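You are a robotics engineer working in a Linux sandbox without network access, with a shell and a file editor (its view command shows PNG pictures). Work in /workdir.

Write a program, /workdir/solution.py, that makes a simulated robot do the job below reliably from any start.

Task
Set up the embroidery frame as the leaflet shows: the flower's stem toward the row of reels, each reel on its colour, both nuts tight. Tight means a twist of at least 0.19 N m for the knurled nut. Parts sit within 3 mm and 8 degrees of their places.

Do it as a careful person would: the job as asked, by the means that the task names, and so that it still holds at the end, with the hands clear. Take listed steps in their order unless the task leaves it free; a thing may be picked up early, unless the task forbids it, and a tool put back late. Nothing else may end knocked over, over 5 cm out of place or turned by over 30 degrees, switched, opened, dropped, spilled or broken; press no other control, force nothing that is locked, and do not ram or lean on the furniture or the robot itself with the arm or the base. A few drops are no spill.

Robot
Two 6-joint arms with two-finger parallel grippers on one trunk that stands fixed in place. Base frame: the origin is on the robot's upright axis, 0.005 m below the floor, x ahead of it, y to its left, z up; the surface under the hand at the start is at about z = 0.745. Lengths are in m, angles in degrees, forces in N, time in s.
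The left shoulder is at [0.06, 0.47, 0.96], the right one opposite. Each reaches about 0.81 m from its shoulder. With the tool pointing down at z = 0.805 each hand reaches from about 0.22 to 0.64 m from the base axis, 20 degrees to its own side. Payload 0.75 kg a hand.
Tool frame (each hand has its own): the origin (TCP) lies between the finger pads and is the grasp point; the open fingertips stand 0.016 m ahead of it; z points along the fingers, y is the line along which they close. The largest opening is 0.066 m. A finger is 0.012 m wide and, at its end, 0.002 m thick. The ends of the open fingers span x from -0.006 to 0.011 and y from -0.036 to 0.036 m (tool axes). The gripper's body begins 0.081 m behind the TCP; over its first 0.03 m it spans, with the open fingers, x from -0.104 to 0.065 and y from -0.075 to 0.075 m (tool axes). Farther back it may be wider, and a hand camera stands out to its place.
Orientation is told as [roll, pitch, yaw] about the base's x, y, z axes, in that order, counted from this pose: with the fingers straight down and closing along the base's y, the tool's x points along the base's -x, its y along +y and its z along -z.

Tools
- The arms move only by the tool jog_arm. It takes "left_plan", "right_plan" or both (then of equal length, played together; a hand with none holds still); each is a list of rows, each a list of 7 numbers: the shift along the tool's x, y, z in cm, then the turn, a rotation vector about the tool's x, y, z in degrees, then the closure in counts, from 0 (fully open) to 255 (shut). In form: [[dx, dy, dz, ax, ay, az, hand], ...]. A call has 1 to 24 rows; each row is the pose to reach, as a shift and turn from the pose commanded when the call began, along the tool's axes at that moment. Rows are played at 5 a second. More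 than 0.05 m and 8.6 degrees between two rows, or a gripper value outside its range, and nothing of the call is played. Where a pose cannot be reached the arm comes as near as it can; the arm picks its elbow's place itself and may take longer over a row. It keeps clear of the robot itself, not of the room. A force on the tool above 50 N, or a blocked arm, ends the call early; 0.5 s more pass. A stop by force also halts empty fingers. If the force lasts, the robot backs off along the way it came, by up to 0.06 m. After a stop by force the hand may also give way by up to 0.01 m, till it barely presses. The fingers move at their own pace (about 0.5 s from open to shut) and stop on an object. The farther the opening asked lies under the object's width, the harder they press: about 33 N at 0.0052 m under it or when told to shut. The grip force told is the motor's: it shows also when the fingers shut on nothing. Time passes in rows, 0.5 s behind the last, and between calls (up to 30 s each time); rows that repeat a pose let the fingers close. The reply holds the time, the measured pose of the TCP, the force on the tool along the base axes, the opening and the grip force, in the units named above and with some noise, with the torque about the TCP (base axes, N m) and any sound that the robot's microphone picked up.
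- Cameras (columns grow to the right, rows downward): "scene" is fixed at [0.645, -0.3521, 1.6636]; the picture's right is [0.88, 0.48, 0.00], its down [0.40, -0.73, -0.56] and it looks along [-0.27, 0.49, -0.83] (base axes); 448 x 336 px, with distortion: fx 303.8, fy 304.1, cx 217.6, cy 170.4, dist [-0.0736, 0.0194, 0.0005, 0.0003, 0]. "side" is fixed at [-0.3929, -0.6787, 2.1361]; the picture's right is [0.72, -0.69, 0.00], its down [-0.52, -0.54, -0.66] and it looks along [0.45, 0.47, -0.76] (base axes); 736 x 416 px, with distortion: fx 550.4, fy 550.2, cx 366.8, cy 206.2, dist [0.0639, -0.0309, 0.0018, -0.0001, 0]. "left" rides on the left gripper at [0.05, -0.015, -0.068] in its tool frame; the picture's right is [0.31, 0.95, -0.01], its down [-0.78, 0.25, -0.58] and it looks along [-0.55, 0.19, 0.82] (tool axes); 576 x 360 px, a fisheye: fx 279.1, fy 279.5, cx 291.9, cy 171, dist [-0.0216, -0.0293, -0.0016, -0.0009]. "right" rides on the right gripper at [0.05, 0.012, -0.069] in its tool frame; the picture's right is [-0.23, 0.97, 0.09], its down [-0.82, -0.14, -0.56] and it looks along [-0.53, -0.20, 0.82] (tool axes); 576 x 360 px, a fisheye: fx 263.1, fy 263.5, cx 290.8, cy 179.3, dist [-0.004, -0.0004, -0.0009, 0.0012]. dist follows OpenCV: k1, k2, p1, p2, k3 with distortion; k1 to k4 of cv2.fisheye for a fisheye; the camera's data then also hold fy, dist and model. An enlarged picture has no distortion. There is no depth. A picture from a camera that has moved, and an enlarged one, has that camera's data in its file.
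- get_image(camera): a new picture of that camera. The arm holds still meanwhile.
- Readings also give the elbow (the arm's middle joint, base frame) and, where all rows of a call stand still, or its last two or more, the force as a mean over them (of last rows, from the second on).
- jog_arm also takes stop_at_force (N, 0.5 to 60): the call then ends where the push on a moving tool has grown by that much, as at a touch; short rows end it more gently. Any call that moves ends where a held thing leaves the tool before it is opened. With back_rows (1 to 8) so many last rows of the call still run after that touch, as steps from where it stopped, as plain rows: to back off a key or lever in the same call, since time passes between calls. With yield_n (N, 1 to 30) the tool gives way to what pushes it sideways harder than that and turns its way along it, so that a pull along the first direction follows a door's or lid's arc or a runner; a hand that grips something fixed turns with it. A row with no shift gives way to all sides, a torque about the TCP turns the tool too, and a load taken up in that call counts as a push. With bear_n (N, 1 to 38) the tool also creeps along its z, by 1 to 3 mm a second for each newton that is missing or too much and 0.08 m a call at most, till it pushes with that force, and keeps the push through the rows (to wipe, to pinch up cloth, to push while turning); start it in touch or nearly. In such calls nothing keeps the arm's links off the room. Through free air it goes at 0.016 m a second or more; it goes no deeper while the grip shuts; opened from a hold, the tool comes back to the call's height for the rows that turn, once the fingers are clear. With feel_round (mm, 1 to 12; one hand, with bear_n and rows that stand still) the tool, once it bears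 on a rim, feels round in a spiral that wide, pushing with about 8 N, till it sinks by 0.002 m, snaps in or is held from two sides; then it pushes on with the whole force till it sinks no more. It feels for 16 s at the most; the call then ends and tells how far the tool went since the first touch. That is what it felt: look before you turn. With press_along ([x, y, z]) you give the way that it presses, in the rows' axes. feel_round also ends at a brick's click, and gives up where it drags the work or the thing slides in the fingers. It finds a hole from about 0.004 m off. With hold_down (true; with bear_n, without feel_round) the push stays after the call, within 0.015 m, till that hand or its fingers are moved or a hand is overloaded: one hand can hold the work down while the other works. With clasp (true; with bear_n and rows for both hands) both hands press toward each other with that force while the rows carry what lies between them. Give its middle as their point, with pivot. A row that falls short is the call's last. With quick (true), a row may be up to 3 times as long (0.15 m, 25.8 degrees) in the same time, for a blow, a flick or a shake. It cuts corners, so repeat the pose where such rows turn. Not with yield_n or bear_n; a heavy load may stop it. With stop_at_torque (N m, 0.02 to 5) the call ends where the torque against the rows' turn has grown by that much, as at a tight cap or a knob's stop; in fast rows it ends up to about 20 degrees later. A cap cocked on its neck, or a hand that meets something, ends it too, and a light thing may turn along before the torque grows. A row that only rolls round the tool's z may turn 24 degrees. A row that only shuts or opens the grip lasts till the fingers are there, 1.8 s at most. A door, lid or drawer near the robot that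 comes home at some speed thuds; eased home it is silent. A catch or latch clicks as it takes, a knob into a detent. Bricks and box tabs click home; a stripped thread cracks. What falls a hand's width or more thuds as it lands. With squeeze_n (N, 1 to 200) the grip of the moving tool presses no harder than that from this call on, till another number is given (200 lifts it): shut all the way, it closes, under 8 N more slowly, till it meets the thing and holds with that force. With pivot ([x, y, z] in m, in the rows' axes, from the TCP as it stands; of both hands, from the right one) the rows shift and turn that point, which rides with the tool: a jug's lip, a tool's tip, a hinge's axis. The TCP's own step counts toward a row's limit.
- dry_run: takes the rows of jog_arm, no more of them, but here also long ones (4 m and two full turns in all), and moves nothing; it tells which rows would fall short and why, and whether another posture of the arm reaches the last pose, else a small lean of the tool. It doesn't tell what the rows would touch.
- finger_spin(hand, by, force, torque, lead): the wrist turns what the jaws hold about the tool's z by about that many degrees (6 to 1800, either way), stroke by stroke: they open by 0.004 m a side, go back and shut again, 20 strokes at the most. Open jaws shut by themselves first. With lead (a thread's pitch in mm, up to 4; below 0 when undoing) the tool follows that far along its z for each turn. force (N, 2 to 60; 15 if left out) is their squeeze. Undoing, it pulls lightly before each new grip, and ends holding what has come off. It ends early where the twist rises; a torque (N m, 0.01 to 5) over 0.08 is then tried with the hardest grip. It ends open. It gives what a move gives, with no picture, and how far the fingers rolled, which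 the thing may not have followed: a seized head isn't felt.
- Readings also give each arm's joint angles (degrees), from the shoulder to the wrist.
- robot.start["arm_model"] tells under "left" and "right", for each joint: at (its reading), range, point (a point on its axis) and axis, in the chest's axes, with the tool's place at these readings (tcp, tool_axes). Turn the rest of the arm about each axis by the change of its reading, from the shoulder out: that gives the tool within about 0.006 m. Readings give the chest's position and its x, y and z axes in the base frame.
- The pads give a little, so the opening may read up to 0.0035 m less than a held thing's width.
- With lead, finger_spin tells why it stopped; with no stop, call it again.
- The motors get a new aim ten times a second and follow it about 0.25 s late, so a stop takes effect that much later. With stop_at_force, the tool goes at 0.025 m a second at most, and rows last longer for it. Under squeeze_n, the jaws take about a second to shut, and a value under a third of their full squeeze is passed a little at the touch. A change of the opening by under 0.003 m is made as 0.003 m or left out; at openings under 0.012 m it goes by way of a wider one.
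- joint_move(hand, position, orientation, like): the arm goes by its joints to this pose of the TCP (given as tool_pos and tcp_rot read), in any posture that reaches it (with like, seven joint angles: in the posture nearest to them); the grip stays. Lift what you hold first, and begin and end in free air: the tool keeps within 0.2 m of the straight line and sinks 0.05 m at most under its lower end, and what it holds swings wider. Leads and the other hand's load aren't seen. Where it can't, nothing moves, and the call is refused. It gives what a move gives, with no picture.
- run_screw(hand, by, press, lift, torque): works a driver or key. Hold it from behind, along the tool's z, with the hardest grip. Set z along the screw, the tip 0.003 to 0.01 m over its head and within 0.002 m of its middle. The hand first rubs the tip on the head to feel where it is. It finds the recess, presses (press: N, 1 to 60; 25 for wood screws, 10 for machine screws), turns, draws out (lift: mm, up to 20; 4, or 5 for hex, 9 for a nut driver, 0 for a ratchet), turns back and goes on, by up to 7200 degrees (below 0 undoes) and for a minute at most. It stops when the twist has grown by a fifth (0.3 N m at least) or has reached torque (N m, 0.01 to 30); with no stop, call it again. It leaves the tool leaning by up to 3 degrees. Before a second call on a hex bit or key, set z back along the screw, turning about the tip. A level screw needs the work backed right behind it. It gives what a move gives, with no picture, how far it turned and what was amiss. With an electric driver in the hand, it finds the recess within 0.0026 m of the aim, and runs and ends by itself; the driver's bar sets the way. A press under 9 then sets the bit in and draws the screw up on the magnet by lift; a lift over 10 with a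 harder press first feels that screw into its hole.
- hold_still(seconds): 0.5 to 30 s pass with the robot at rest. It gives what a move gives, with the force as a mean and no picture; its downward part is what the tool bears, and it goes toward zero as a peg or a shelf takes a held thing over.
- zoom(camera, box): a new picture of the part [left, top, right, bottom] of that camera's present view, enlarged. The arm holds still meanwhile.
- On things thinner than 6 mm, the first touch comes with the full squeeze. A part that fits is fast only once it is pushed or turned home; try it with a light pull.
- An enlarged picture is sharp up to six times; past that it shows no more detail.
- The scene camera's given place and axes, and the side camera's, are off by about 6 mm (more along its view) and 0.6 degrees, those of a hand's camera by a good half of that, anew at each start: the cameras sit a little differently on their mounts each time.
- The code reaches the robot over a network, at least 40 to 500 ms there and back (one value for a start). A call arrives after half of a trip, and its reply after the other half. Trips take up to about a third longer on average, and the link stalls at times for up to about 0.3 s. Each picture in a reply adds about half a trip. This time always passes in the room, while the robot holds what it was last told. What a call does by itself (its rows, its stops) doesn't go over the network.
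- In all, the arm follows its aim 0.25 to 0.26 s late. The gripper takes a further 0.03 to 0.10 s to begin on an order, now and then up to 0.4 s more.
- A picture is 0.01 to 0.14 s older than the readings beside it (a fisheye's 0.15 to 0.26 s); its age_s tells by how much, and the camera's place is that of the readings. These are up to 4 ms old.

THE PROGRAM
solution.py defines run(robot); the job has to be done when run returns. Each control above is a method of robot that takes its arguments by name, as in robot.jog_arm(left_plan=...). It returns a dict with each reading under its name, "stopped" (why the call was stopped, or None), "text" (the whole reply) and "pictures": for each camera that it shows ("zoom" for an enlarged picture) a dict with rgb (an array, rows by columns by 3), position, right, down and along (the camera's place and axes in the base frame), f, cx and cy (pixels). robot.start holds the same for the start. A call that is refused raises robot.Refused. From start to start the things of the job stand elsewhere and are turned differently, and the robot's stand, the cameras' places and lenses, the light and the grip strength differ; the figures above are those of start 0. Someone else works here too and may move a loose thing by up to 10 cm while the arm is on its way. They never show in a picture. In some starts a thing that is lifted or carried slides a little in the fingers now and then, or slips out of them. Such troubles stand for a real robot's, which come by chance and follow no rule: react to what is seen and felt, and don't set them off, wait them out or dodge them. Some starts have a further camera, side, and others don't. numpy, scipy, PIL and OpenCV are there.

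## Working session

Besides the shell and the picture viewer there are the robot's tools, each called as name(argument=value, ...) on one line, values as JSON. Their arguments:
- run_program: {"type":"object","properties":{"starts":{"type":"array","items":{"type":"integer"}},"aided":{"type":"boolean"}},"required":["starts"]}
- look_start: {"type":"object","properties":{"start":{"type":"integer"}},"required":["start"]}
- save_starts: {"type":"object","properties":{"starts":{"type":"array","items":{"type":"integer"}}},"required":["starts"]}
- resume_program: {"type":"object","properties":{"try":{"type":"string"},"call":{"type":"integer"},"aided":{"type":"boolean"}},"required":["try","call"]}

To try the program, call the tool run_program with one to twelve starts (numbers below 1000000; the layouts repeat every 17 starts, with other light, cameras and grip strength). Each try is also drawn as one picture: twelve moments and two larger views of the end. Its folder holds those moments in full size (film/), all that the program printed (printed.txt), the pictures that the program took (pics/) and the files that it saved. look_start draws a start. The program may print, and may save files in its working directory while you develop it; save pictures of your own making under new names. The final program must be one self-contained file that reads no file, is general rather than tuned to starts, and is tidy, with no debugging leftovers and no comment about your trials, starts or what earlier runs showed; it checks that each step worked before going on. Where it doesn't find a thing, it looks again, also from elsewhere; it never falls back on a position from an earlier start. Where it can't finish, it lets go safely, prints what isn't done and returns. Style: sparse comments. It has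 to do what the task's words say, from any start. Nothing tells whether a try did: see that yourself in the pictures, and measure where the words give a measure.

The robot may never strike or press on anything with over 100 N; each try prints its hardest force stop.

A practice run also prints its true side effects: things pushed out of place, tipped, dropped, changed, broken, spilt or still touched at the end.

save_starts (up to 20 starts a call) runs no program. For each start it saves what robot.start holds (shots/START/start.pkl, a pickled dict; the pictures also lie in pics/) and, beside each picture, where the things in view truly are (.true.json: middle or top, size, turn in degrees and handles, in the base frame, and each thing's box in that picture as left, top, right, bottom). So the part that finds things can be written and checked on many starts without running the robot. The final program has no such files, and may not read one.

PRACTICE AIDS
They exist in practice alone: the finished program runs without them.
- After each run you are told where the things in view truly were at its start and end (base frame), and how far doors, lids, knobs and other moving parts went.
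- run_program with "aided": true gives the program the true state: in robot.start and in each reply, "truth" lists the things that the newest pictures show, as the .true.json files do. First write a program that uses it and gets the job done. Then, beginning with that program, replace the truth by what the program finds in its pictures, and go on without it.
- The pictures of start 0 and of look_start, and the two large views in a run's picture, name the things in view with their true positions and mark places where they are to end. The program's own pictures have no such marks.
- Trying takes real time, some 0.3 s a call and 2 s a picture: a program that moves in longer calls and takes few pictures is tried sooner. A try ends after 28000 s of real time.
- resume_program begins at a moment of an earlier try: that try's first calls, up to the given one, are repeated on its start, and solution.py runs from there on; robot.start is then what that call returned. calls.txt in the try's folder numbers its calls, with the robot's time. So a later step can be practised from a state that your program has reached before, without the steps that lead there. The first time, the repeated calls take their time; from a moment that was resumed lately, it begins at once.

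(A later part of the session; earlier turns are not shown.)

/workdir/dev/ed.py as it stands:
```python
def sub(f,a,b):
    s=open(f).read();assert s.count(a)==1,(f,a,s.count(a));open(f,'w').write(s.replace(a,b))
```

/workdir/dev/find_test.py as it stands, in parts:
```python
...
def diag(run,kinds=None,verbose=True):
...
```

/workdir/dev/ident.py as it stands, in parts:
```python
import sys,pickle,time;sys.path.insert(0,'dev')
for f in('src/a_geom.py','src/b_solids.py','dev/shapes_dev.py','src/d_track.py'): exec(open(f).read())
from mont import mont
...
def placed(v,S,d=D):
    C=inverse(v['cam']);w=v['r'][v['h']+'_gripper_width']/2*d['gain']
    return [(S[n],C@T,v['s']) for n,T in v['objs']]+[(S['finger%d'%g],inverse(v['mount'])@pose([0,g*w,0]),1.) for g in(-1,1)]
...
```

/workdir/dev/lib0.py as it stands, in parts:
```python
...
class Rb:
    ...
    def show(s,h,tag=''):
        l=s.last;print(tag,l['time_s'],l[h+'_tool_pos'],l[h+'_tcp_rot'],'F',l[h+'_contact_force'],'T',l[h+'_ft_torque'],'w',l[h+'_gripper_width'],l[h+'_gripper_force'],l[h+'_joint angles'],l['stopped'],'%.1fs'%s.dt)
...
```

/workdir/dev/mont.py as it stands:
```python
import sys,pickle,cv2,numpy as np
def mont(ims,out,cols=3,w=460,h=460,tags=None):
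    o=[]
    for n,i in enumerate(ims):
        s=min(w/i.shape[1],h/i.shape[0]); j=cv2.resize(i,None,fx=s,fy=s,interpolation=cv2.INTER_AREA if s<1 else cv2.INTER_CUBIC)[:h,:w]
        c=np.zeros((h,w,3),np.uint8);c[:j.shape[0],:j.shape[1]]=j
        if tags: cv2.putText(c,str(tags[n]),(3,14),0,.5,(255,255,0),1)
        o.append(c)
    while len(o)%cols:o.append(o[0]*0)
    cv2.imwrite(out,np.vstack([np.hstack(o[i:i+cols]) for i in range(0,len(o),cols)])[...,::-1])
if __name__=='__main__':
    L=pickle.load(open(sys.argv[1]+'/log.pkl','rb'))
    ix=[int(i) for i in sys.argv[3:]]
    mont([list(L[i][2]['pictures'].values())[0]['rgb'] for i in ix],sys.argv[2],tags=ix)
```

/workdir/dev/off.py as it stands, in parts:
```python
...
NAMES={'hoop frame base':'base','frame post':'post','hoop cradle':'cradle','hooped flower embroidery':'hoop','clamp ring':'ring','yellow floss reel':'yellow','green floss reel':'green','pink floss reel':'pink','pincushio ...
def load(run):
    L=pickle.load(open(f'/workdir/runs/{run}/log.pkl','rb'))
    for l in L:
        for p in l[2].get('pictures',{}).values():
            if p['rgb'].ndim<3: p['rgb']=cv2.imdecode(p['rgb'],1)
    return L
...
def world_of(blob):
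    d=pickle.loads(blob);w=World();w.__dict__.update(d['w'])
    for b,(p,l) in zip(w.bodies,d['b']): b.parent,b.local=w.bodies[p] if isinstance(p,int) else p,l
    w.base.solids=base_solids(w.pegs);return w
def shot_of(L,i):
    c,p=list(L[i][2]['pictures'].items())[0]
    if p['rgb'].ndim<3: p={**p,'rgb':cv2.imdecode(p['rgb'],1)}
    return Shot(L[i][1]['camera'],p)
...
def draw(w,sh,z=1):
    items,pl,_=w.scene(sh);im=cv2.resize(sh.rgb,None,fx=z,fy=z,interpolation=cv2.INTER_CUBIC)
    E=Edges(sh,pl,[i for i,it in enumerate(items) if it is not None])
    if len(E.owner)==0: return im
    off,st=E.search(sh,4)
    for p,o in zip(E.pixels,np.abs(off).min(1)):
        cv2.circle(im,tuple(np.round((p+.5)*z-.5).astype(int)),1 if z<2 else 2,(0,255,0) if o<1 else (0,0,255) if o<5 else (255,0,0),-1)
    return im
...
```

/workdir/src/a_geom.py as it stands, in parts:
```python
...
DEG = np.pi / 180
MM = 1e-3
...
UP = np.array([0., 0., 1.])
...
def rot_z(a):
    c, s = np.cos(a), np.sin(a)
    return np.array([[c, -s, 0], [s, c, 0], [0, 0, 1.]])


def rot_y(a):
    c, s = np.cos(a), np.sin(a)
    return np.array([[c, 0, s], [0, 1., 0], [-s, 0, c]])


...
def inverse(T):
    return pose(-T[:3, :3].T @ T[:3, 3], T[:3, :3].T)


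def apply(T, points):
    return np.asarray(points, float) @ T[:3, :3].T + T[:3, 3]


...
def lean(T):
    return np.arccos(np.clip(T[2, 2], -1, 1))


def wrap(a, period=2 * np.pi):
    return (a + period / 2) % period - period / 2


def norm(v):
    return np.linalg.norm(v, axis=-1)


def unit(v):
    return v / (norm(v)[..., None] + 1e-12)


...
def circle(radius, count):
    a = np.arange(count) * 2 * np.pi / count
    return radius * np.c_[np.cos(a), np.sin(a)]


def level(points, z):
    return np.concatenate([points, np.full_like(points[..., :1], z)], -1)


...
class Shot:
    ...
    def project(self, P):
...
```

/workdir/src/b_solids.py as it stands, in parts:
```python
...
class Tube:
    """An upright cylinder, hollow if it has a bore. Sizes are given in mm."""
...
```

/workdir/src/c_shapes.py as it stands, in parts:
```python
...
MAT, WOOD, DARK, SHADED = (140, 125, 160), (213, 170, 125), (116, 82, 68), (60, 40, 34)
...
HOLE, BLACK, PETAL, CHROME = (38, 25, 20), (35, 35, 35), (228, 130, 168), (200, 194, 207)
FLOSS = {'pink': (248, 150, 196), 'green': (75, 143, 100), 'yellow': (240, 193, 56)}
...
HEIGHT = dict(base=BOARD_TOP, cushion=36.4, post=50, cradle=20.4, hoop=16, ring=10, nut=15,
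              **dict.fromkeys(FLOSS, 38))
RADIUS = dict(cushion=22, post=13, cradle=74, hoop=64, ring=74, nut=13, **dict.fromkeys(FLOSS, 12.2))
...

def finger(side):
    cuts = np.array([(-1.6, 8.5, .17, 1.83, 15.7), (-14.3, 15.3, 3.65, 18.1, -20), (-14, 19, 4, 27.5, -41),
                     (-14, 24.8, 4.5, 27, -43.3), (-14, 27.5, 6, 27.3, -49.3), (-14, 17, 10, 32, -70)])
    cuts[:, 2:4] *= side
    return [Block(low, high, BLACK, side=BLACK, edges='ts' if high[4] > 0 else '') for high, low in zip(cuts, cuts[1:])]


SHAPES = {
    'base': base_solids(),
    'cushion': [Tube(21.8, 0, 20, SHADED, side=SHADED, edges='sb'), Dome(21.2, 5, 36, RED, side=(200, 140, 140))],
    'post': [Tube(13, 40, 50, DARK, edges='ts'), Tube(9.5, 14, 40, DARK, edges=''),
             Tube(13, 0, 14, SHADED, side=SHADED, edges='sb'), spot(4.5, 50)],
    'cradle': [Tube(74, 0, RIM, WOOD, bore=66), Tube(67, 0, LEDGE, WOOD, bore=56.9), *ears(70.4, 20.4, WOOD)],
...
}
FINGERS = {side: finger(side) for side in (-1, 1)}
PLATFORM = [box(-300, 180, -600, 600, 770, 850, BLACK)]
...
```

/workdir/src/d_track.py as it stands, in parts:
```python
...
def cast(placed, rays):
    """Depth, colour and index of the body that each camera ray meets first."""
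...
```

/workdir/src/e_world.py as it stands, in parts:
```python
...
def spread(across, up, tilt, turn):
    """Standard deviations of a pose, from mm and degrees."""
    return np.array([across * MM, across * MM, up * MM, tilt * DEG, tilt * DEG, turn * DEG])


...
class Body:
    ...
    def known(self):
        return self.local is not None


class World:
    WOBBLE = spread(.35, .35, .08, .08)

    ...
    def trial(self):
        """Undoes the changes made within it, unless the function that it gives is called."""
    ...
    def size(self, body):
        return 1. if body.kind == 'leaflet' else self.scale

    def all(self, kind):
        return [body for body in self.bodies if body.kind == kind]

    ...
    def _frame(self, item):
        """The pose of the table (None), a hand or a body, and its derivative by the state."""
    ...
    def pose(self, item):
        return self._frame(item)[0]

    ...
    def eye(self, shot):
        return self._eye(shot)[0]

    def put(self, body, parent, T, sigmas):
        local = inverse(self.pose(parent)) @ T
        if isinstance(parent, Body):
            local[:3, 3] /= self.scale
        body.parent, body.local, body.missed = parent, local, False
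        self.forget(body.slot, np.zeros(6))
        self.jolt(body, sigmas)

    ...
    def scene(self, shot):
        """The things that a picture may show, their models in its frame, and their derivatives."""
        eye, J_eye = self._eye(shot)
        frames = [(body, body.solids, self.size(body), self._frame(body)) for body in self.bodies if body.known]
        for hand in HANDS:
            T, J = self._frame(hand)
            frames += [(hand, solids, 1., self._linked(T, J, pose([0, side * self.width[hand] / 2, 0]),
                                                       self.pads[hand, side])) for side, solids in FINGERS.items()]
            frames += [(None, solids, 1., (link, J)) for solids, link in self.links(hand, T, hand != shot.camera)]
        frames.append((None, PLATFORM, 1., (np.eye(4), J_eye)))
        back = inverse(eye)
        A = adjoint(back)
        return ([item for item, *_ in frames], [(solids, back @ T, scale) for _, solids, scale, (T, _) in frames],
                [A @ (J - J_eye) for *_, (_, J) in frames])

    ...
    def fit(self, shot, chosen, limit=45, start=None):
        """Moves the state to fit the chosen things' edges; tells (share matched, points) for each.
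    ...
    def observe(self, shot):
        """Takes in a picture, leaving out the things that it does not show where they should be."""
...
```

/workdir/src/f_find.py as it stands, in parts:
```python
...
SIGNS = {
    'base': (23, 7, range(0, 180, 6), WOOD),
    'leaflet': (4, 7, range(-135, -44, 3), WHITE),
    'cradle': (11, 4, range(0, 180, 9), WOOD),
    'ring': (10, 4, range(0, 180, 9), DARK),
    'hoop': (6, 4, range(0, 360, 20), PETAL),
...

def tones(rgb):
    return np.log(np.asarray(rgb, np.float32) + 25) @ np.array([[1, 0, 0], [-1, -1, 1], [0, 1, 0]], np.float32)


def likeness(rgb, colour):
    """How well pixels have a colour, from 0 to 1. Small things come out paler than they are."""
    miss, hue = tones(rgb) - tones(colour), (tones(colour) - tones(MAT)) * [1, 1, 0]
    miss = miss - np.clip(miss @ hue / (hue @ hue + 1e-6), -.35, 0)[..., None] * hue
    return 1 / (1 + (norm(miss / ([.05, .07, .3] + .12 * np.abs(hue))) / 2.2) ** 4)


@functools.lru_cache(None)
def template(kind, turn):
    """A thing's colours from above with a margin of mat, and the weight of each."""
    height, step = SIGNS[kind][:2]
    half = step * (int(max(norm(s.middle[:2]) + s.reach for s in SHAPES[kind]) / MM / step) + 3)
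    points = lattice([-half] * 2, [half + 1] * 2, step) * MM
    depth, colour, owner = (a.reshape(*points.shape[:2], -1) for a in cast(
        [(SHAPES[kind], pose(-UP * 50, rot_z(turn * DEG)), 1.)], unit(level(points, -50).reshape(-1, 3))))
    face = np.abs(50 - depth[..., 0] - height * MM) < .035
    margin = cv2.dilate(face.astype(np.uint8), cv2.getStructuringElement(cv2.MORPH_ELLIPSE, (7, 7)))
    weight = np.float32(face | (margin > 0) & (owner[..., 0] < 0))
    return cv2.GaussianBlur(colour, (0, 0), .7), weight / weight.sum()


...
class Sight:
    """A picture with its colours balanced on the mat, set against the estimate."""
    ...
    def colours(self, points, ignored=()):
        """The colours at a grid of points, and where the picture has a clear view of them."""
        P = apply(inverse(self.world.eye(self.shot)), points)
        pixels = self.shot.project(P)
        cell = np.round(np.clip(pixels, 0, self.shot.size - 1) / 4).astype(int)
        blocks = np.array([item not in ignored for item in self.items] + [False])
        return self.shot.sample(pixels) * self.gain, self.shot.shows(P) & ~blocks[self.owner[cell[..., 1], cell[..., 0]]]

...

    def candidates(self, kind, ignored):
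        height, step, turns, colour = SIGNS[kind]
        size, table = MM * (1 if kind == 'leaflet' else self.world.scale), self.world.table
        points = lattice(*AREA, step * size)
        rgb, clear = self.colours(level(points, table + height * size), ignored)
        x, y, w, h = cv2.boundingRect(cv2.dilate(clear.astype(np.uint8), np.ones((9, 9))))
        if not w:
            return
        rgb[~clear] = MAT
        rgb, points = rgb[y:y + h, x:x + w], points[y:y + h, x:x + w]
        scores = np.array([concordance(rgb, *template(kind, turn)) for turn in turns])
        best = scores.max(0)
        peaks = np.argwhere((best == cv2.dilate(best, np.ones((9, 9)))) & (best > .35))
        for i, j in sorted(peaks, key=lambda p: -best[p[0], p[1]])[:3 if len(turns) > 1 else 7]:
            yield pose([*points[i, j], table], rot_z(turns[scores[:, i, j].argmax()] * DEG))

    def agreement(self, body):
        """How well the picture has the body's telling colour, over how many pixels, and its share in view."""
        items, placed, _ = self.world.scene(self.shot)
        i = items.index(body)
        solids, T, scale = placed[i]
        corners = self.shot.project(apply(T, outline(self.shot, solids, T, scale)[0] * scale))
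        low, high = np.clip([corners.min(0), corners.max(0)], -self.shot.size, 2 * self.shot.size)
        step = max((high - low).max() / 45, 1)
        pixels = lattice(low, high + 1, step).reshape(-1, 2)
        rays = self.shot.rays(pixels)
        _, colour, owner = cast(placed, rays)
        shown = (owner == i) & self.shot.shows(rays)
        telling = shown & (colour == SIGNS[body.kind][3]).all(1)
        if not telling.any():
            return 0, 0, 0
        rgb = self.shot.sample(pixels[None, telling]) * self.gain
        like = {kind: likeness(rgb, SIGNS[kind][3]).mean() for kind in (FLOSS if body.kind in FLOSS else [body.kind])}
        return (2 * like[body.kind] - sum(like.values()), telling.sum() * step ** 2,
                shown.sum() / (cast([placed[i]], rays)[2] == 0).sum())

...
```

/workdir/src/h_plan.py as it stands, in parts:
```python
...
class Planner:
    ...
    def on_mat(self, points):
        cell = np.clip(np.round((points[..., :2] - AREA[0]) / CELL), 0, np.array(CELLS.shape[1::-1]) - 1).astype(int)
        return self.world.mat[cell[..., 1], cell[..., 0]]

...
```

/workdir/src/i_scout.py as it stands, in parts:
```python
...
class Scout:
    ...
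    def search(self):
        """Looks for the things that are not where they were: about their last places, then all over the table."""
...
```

View /workdir/pics/show.png

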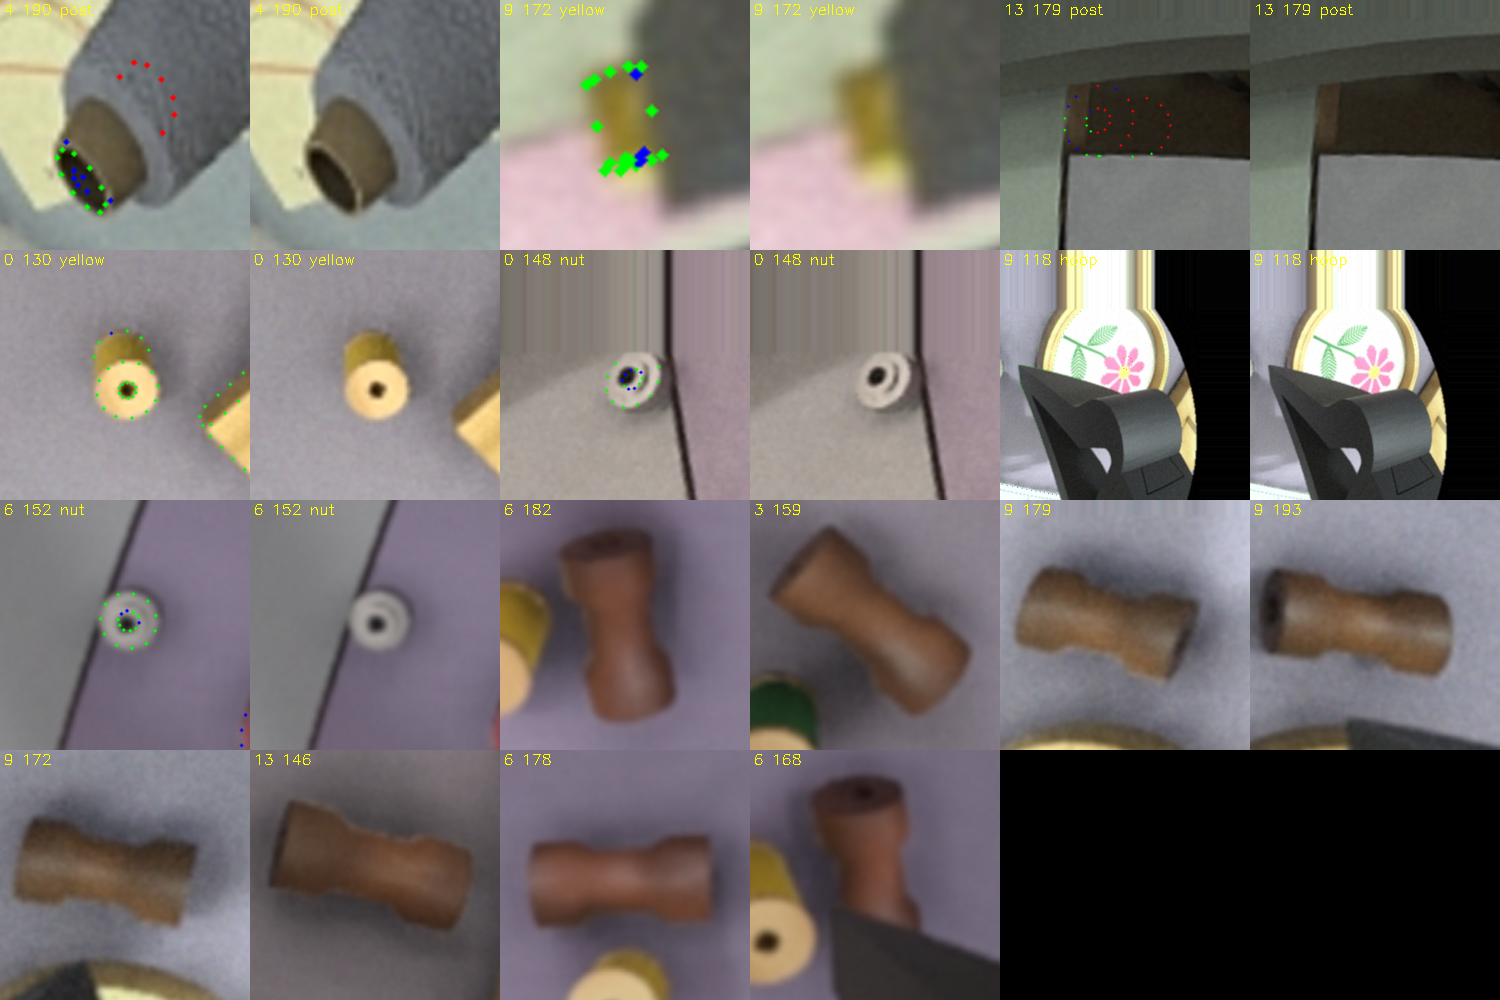

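```bash
cd /workdir && export OMP_NUM_THREADS=1 OPENBLAS_NUM_THREADS=1
cat > dev/lc.py <<'E'
exec(open('/workdir/dev/off.py').read())
C={}
for run,i,blob,l in pickle.load(open('/tmp/lying.pkl','rb')):
    w=world_of(blob);sh=shot_of({i:l},i);s=None
    for t in l[2].get('truth',[]):
        if t['name'] in NAMES and t['tilt']>80 and t['centre'][2]>.7:
            s=s or Sight(w,sh);rgb,clear=s.colours((np.array(t['centre'])+level(circle(.006,8),0))[None])
            if clear.all() and norm(w.eye(sh)[:3,3]-t['centre'])<.4: C.setdefault((NAMES[t['name']],t['tilt']>100),[]).append(np.median(rgb[0],0))
for k,v in C.items(): print(k,len(v),np.median(v,0),np.percentile(tones(v),[15,85],axis=0).round(2).tolist())
print(tones(DARK),[tones(c) for c in FLOSS.values()])
E
python3 dev/lc.py; cat dev/find_test.py
```

```text
('cushion', False) 3 [151.93  46.92  42.16] [[0.85, -0.07, 4.22], [0.9, -0.06, 4.29]]
('pink', False) 38 [232.33 144.6  191.05] [[0.38, 0.21, 5.08], [0.44, 0.26, 5.19]]
('green', False) 24 [ 77.55 131.61 102.4 ] [[-0.46, -0.24, 4.96], [-0.3, -0.18, 5.1]]
('post', False) 73 [112.81  74.94  65.2 ] [[0.29, -0.13, 4.5], [0.37, -0.07, 4.66]]
('cushion', True) 17 [119.12  85.64  84.05] [[0.25, -0.04, 4.6], [0.33, 0.0, 4.77]]
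('yellow', False) 40 [226.67 192.09  60.32] [[0.12, -1.1, 5.21], [0.17, -0.61, 5.46]]
('nut', False) 10 [105.63  97.07 109.94] [[0.03, 0.07, 4.63], [0.08, 0.12, 5.21]]
('nut', True) 1 [165.09 157.51 167.79] [[0.04, 0.05, 5.21], [0.04, 0.05, 5.21]]
[ 0.28 -0.14  4.67] [array([0.44, 0.23, 5.16], dtype=float32), array([-0.52, -0.3 ,  5.12], dtype=float32), array([ 0.2 , -0.99,  5.38], dtype=float32)]
exec(open('/workdir/dev/off.py').read())
def diag(run,kinds=None,verbose=True):
    L=load(run);S=snaps(run);TR=truths(L);out=[]
    for (tag,i),blob in S.items():
        if tag!='pic' or L[i][1]['camera'] not in HANDS or i>40: continue
        w=world_of(blob);sh=shot_of(L,i)
        if sh.camera not in w.anchored: continue
        w.observe(sh)
        tb=[T for k,T,t in TR if k=='base'][0];M=w.pose(w.base)@inverse(tb)
        M=pose(M[:3,3]*0+w.pose(w.base)[:3,3]-tb[:3,3])
        for k,T,t in TR:
            if k in('base','leaflet') or (kinds and k not in kinds): continue
            T=M@T
            bs=w.all(k);kn=[b for b in bs if b.known and norm(w.pose(b)[:2,3]-T[:2,3])<.02];b=kn[0] if kn else [b for b in bs if not b.known][0]
            with w.trial():
                w.put(b,None,T,spread(1,0,0,0))
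                if not w.in_sight(sh,b): continue
                rng=norm(w.eye(sh)[:3,3]-T[:3,3]);px=sh.project(apply(inverse(w.eye(sh)),T[:3,3]+[0,0,.015]))
                if rng>.42: continue
                b.local=None;s=Sight(w,sh)
                c=list(s.candidates(k,[b]));d=[norm(x[:2,3]-T[:2,3]) for x in c]
                res='nocand'
                if c and min(d)<.015:
                    j=int(np.argmin(d));w.put(b,None,c[j],spread(40,0,0,10 if k in WALLS else 0))
                    a0=s.agreement(b)[0];slack=2.5*SIGNS[k][1]*MM
                    sc=w.fit(sh,[b],slack*sh.focal[0]/rng).get(b,(0,0));a=s.agreement(b)
                    ok=a0>.25 and sc[0]>=.5 and sc[1]>=14 and a[0]>.5 and a[1]>30 and a[2]>.55
                    res=f"{'OK ' if ok else 'bad'} rank {j} d {min(d)/MM:.0f} a0 {a0:.2f} edge {sc[0]:.2f}/{sc[1]} like {a[0]:.2f} area {a[1]:.0f} view {a[2]:.2f}"
                if verbose and not res.startswith('OK'): print(run,i,sh.camera,k,f'range {rng:.2f}',px.round(),res)
                x,y=np.clip(px,0,sh.size-1).astype(int);out.append((k,res,np.pad(sh.rgb,((50,50),(50,50),(0,0)))[y:y+100,x:x+100],f'{i} {k}'))
    return out
if __name__=='__main__':
    o=[x for r in sys.argv[1:] for x in diag(r)]
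    print(sum(x[1].startswith('OK') for x in o),len(o))
    bad=[x for x in o if not x[1].startswith('OK')][:48]
    mont([x[2] for x in bad],'/workdir/pics/bad.png',8,180,180,[x[3] for x in bad])
```

```bash
cd /workdir && export OMP_NUM_THREADS=1 OPENBLAS_NUM_THREADS=1 && python3 - <<'E'
import sys;sys.path.insert(0,'dev')
from ed import sub
f='src/a_geom.py'
sub(f,"""def wrap(a""","""def quarters(T):
    \"\"\"By how many quarter turns a thing is tipped.\"\"\"
    return round(lean(T) / (90 * DEG))


def wrap(a""")
f='src/c_shapes.py'
sub(f,"""def finger(side):""","""def tipped(kind, tips, scale):
    \"\"\"The pose of a part that rests over the origin, tipped by so many quarter turns.\"\"\"
    if not tips:
        return np.eye(4)
    origin = (-HEIGHT[kind] / 2, 0, RADIUS[kind]) if tips == 1 else (0, 0, HEIGHT[kind])
    return pose(np.multiply(origin, MM * scale), rot_y(tips * 90 * DEG))


def finger(side):""")
sub(f,"""FINGERS = {side""","""# The small parts as they are lit when they have fallen over.
FALLEN = {
    'cushion': [Tube(21.8, 0, 20, DARK, side=DARK), SHAPES['cushion'][1]],
    'post': [Tube(9.5, 14, 36, DARK, side=DARK, edges='s'), Tube(13, 36, 50, SHADED, side=DARK, edges='ts'),
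             Tube(13, 0, 14, SHADED, side=DARK, edges='sb')],
    'nut': [Tube(12.5, 6, 15, CHROME, side=CHROME), Tube(7.5, 0, 6, CHROME, side=CHROME, edges='sb')],
    **{name: [Tube(11.9, 3, 35, colour, side=colour, edges='s'), Tube(12.4, 35, 38, (130, 95, 65), side=WOOD),
              Tube(12.4, 0, 3, (130, 95, 65), side=WOOD)] for name, colour in FLOSS.items()},
}
FINGERS = {side""")
f='src/e_world.py'
sub(f,"""        return self.local is not None
""","""        return self.local is not None

    def looks(self, T):
        return FALLEN.get(self.kind, self.solids) if quarters(T) else self.solids
""")
sub(f,"""        frames = [(body, body.solids, self.size(body), self._frame(body)) for body in self.bodies if body.known]
""","""        frames = [(body, self._frame(body)) for body in self.bodies if body.known]
        frames = [(body, body.looks(T), self.size(body), (T, J)) for body, (T, J) in frames]
""")
f='src/f_find.py'
sub(f,"""def tones(rgb):""","""def signs(kind, tips):
    if not tips or kind not in FALLEN:
        return SIGNS[kind]
    height, turns = (1.4 * RADIUS[kind], range(0, 360, 20)) if tips == 1 else (HEIGHT[kind], [0])
    return height, SIGNS[kind][1], turns, FALLEN[kind][0].colours[0]


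def tones(rgb):""")
sub(f,"""def template(kind, turn):
    \"\"\"A thing's colours from above with a margin of mat, and the weight of each.\"\"\"
    height, step = SIGNS[kind][:2]
    half = step * (int(max(norm(s.middle[:2]) + s.reach for s in SHAPES[kind]) / MM / step) + 3)
""","""def template(kind, tips, turn):
    \"\"\"A thing's colours from above with a margin of mat, and the weight of each.\"\"\"
    height, step = signs(kind, tips)[:2]
    solids, T = (FALLEN if tips else SHAPES)[kind], pose(-UP * 50, rot_z(turn * DEG)) @ tipped(kind, tips, 1.)
    half = step * (int(max(norm(apply(T, s.middle)[:2]) + s.reach for s in solids) / MM / step) + 3)
""")
sub(f,"""    depth, colour, owner = (a.reshape(*points.shape[:2], -1) for a in cast(
        [(SHAPES[kind], pose(-UP * 50, rot_z(turn * DEG)), 1.)], unit(level(points, -50).reshape(-1, 3))))
""","""    depth, colour, owner = (a.reshape(*points.shape[:2], -1)
                            for a in cast([(solids, T, 1.)], unit(level(points, -50).reshape(-1, 3))))
""")
sub(f,"""    def candidates(self, kind, ignored):
        height, step, turns, colour = SIGNS[kind]
""","""    def candidates(self, kind, ignored, tips=0):
        height, step, turns, _ = signs(kind, tips)
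""")
sub(f,"template(kind, turn)) for","template(kind, tips, turn)) for")
sub(f,"""            yield pose([*points[i, j], table], rot_z(turns[scores[:, i, j].argmax()] * DEG))
""","""            turn = rot_z(turns[scores[:, i, j].argmax()] * DEG)
            yield pose([*points[i, j], table], turn) @ tipped(kind, tips, self.world.scale)
""")
sub(f,"""        i = items.index(body)
        solids, T, scale = placed[i]
""","""        i, tips = items.index(body), quarters(self.world.pose(body))
        solids, T, scale = placed[i]
""")
sub(f,"(colour == SIGNS[body.kind][3])","(colour == signs(body.kind, tips)[3])")
sub(f,"""        like = {kind: likeness(rgb, SIGNS[kind][3]).mean() for kind in (FLOSS if body.kind in FLOSS else [body.kind])}
""","""        rivals = FLOSS if body.kind in FLOSS else [body.kind]
        like = {kind: likeness(rgb, signs(kind, tips)[3]).mean() for kind in rivals}
""")
E
cat > dev/ly2.py <<'E'
# every tipped hypothesis for every missing body: true or false, with its scores
exec(open('/workdir/dev/off.py').read())
R=[]
for run,i,blob,l in pickle.load(open('/tmp/lying.pkl','rb')):
    if i<135 and not(run[9:]=='0' and i>125): continue
    w=world_of(blob);sh=shot_of({i:l},i);w.observe(sh);s=Sight(w,sh);seen=set()
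    TR=[t for t in l[2].get('truth',[]) if t['name'] in NAMES]
    if not TR: continue
    for b in w.bodies:
        if b.known or b.kind not in FALLEN or b.kind in seen: continue
        seen.add(b.kind)
        for tips in (0,1,2)[:3 if b.kind in('cushion','nut') else 2]:
            for T in s.candidates(b.kind,[b],tips):
                with w.trial():
                    w.put(b,None,T,spread(40,0,0,10*(tips==1)))
                    if s.agreement(b)[0]<.25: continue
                    rng=norm(T[:3,3]-w.eye(sh)[:3,3]);sc=w.fit(sh,[b],2.5*SIGNS[b.kind][1]*MM*sh.focal[0]/rng).get(b,(0,0))
                    if sc[0]<.4 or sc[1]<10: continue
                    a=s.agreement(b);c=apply(w.pose(b),UP*HEIGHT[b.kind]*MM/2)
                    ts=[t for t in TR if NAMES[t['name']]==b.kind and norm(t['centre']-c)<.012 and round(t['tilt']/90)==tips]
                    mat=Planner(w).on_mat(c[:2]+circle(.035,12)).mean()
                    P=apply(inverse(w.eye(sh)),c);r=int(.04*sh.focal[0]/norm(P))*3
                    R.append((b.kind,tips,bool(ts),sc[0],sc[1],*a,mat,rng,run[9:],i,cv2.getRectSubPix(draw(w,sh,3),(2*r,2*r),tuple(map(float,sh.project(P)*3+1))),tuple(ts[0]['centre']) if ts else None))
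pickle.dump(R,open('/tmp/ly2.pkl','wb'))
E
time python3 dev/ly2.py; cat > dev/ly3.py <<'E'
exec(open('/workdir/dev/off.py').read())
R=pickle.load(open('/tmp/ly2.pkl','rb'))
ok=lambda r:r[3]>.5 and r[4]>=14 and r[5]>.5 and r[6]>30 and r[7]>.55
G={}
for r in R: G.setdefault(('reel' if r[0] in FLOSS else r[0],r[1],r[2]),[]).append(r)
for k,v in sorted(G.items()):
    print(k,len(v),'ok',sum(map(ok,v)),'things',len({r[-1] for r in v if ok(r)}),'/',len({r[-1] for r in v}),'share',np.quantile([r[3] for r in v],[.1,.5,.9]),'like',np.quantile([r[5] for r in v],[.1,.5,.9]),'n',np.median([r[4] for r in v]))
bad=[r for r in R if ok(r) and not r[2]]
for r in bad: print(r[:2],np.array(r[3:10],float),r[10:12])
mont([r[12] for r in bad[:32]],'/workdir/pics/show.png',8,180,180,[f'{r[10]} {r[11]} {r[0]} {r[1]}' for r in bad])
E
python3 dev/ly3.py
```

```text
('cushion', 0, False) 5 ok 0 things 0 / 1 share [0.42 0.59 0.63] like [0.25 0.26 0.27] n 27.0
('cushion', 1, False) 3 ok 0 things 0 / 1 share [0.42 0.44 0.53] like [0.52 0.79 0.9 ] n 28.0
('cushion', 2, False) 7 ok 0 things 0 / 1 share [0.42 0.53 0.62] like [0.44 0.55 0.68] n 11.0
('cushion', 2, True) 11 ok 10 things 1 / 1 share [0.51 0.56 0.65] like [0.78 0.9  0.95] n 31.0
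('nut', 0, False) 2 ok 1 things 1 / 1 share [0.46 0.54 0.61] like [0.98 0.99 0.99] n 19.5
('nut', 0, True) 7 ok 7 things 7 / 7 share [0.59 0.67 0.69] like [0.96 1.   1.  ] n 21.0
('nut', 1, False) 6 ok 1 things 1 / 1 share [0.43 0.53 0.62] like [0.45 0.91 1.  ] n 15.5
('nut', 1, True) 3 ok 1 things 1 / 1 share [0.44 0.46 0.51] like [0.8  0.8  0.82] n 24.0
('nut', 2, False) 39 ok 5 things 1 / 1 share [0.41 0.47 0.6 ] like [0.34 0.85 0.98] n 16.0
('nut', 2, True) 1 ok 0 things 0 / 1 share [0.48 0.48 0.48] like [0.9 0.9 0.9] n 15.0
('post', 0, False) 21 ok 2 things 1 / 1 share [0.41 0.46 0.56] like [0.34 0.54 0.92] n 12.0
('post', 0, True) 2 ok 2 things 2 / 2 share [0.72 0.73 0.75] like [0.95 0.96 0.97] n 33.5
('post', 1, False) 27 ok 4 things 1 / 1 share [0.41 0.45 0.55] like [0.33 0.57 0.74] n 13.0
('post', 1, True) 56 ok 53 things 7 / 7 share [0.57 0.65 0.72] like [0.88 0.92 0.97] n 28.0
('reel', 0, False) 5 ok 1 things 1 / 1 share [0.43 0.47 0.55] like [0.34 0.42 0.69] n 17.0
('reel', 0, True) 1 ok 1 things 1 / 1 share [0.66 0.66 0.66] like [0.84 0.84 0.84] n 34.0
('reel', 1, False) 1 ok 0 things 0 / 1 share [0.43 0.43 0.43] like [0.37 0.37 0.37] n 22.0
('reel', 1, True) 86 ok 70 things 8 / 8 share [0.45 0.62 0.74] like [0.81 0.87 0.92] n 48.5
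('post', 1) [   0.52   15.      0.53 1507.73    0.85    0.42    0.23] ('13', 143)
('post', 0) [  0.54  14.     0.66 603.     1.     0.5    0.28] ('13', 179)
('post', 1) [   0.58   14.      0.58 1139.35    1.      0.58    0.28] ('13', 179)
('nut', 2) [  0.56  17.     0.71 164.     1.     1.     0.5 ] ('3', 139)
('nut', 2) [  0.56  17.     0.88 454.     1.     1.     0.33] ('4', 160)
('post', 0) [ 0.52 19.    0.58 54.    1.    1.    0.62] ('4', 190)
('nut', 2) [  0.53  17.     0.75 324.     1.     0.92   0.33] ('6', 145)
('nut', 0) [  0.63  21.     0.99 207.     1.     0.67   0.36] ('6', 152)
('nut', 2) [  0.51  17.     0.51 208.     1.     1.     0.39] ('6', 175)
('post', 1) [  0.5   14.     0.53 593.     1.     0.42   0.34] ('6', 180)
('post', 1) [  0.53  17.     0.63 726.     1.     0.25   0.33] ('6', 185)
('nut', 1) [  0.53  15.     1.   137.     0.81   0.75   0.37] ('9', 146)
('nut', 2) [  0.52  16.     0.9  285.     1.     1.     0.35] ('9', 154)
('yellow', 0) [ 0.54 25.    0.83 39.    1.    0.    1.1 ] ('9', 172)
real	7m49.127s
user	7m44.103s
sys	0m6.153s
```

View /workdir/pics/show.png

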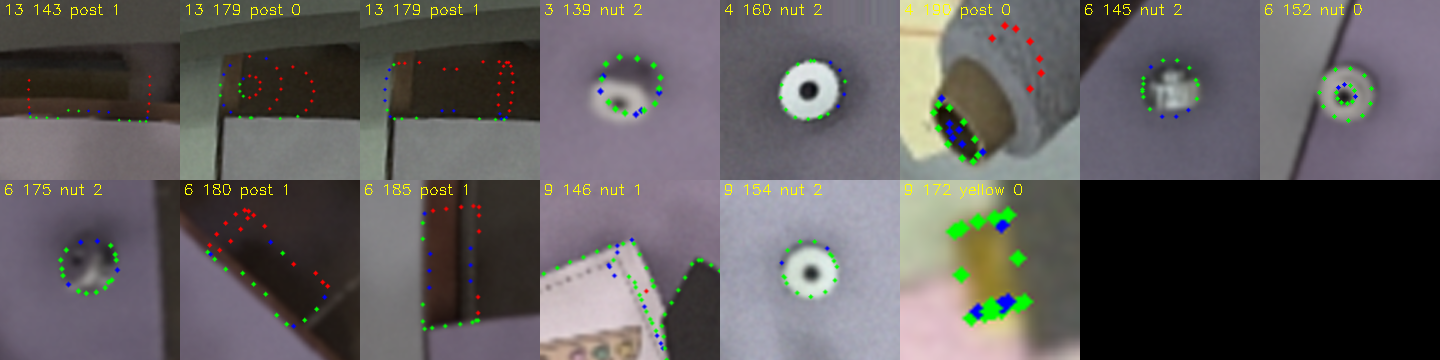

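```bash
cd /workdir && export OMP_NUM_THREADS=1 OPENBLAS_NUM_THREADS=1 && cat > dev/ft2.py <<'E'
__name__='x'
exec(open('/workdir/dev/find_test.py').read())
import re
for run in sys.argv[1:]:
    G={}
    for k,res,*_ in diag(run,list(FALLEN),False):
        if res.startswith('OK'):
            m=re.search(r'edge ([\d.]+)/\d+ like ([\d.]+) area (\d+)',res);G.setdefault(k,[]).append(round(float(m[1])*float(m[2]),2))
    print(run,{k:(len(v),min(v),np.median(v).round(2).item(),max(v)) for k,v in G.items()},flush=True)
E
(python3 dev/ft2.py 021_start{102,103,104,105,106,108} > /tmp/a.txt &  python3 dev/ft2.py 021_start{110,111,112,114,116,118} > /tmp/b.txt; wait); cat /tmp/a.txt /tmp/b.txt
```

```text
Traceback (most recent call last):
  File "/workdir/dev/ft2.py", line 6, in <module>
    for k,res,*_ in diag(run,list(FALLEN),False):
                    ~~~~^^^^^^^^^^^^^^^^^^^^^^^^
  File "<string>", line 14, in diag
IndexError: list index out of range
Traceback (most recent call last):
  File "/workdir/dev/ft2.py", line 6, in <module>
    for k,res,*_ in diag(run,list(FALLEN),False):
                    ~~~~^^^^^^^^^^^^^^^^^^^^^^^^
  File "<string>", line 14, in diag
IndexError: list index out of range
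```

```bash
cd /workdir && export OMP_NUM_THREADS=1 OPENBLAS_NUM_THREADS=1 && sed -i 's/TR=truths(L);/TR=truths(L[:34]);/; s/or i>40: continue/or i>33: continue/' dev/find_test.py && (python3 dev/ft2.py 021_start{102,103,104,105,106,108} > /tmp/a.txt &  python3 dev/ft2.py 021_start{110,111,112,114,116,118} > /tmp/b.txt; wait); cat /tmp/a.txt /tmp/b.txt
```

```text
021_start102 {'green': (1, 0.45, 0.45, 0.45), 'nut': (2, 0.6, 0.62, 0.64), 'cushion': (1, 0.48, 0.48, 0.48)}
021_start103 {'post': (3, 0.52, 0.55, 0.69), 'pink': (2, 0.4, 0.48, 0.55), 'nut': (5, 0.5, 0.55, 0.56), 'green': (2, 0.41, 0.55, 0.7), 'cushion': (2, 0.57, 0.62, 0.66)}
021_start104 {'pink': (2, 0.57, 0.6, 0.62), 'nut': (4, 0.49, 0.54, 0.59), 'cushion': (1, 0.39, 0.39, 0.39), 'post': (2, 0.51, 0.52, 0.54), 'green': (1, 0.28, 0.28, 0.28)}
021_start105 {'nut': (3, 0.59, 0.61, 0.61), 'post': (1, 0.6, 0.6, 0.6), 'cushion': (1, 0.73, 0.73, 0.73)}
021_start106 {'post': (2, 0.6, 0.62, 0.64), 'yellow': (1, 0.62, 0.62, 0.62), 'nut': (3, 0.63, 0.64, 0.64), 'green': (1, 0.45, 0.45, 0.45)}
021_start108 {'pink': (1, 0.61, 0.61, 0.61), 'green': (1, 0.4, 0.4, 0.4)}
021_start110 {'post': (5, 0.65, 0.67, 0.74), 'nut': (4, 0.49, 0.55, 0.6), 'cushion': (2, 0.5, 0.57, 0.64), 'green': (1, 0.47, 0.47, 0.47), 'pink': (1, 0.66, 0.66, 0.66)}
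021_start111 {'green': (1, 0.4, 0.4, 0.4), 'post': (1, 0.54, 0.54, 0.54), 'nut': (3, 0.52, 0.59, 0.63), 'pink': (1, 0.62, 0.62, 0.62), 'cushion': (1, 0.72, 0.72, 0.72)}
021_start112 {'post': (2, 0.68, 0.68, 0.69), 'pink': (2, 0.47, 0.49, 0.51), 'cushion': (2, 0.52, 0.61, 0.7), 'yellow': (1, 0.7, 0.7, 0.7)}
021_start114 {'post': (2, 0.62, 0.64, 0.66), 'cushion': (1, 0.37, 0.37, 0.37), 'nut': (2, 0.54, 0.6, 0.65), 'green': (2, 0.52, 0.54, 0.56), 'yellow': (1, 0.87, 0.87, 0.87)}
021_start116 {'post': (2, 0.58, 0.59, 0.6), 'nut': (2, 0.6, 0.62, 0.64)}
021_start118 {'post': (2, 0.57, 0.6, 0.62), 'yellow': (1, 0.54, 0.54, 0.54), 'pink': (1, 0.4, 0.4, 0.4), 'green': (1, 0.29, 0.29, 0.29), 'cushion': (1, 0.26, 0.26, 0.26), 'nut': (1, 0.53, 0.53, 0.53)}
```

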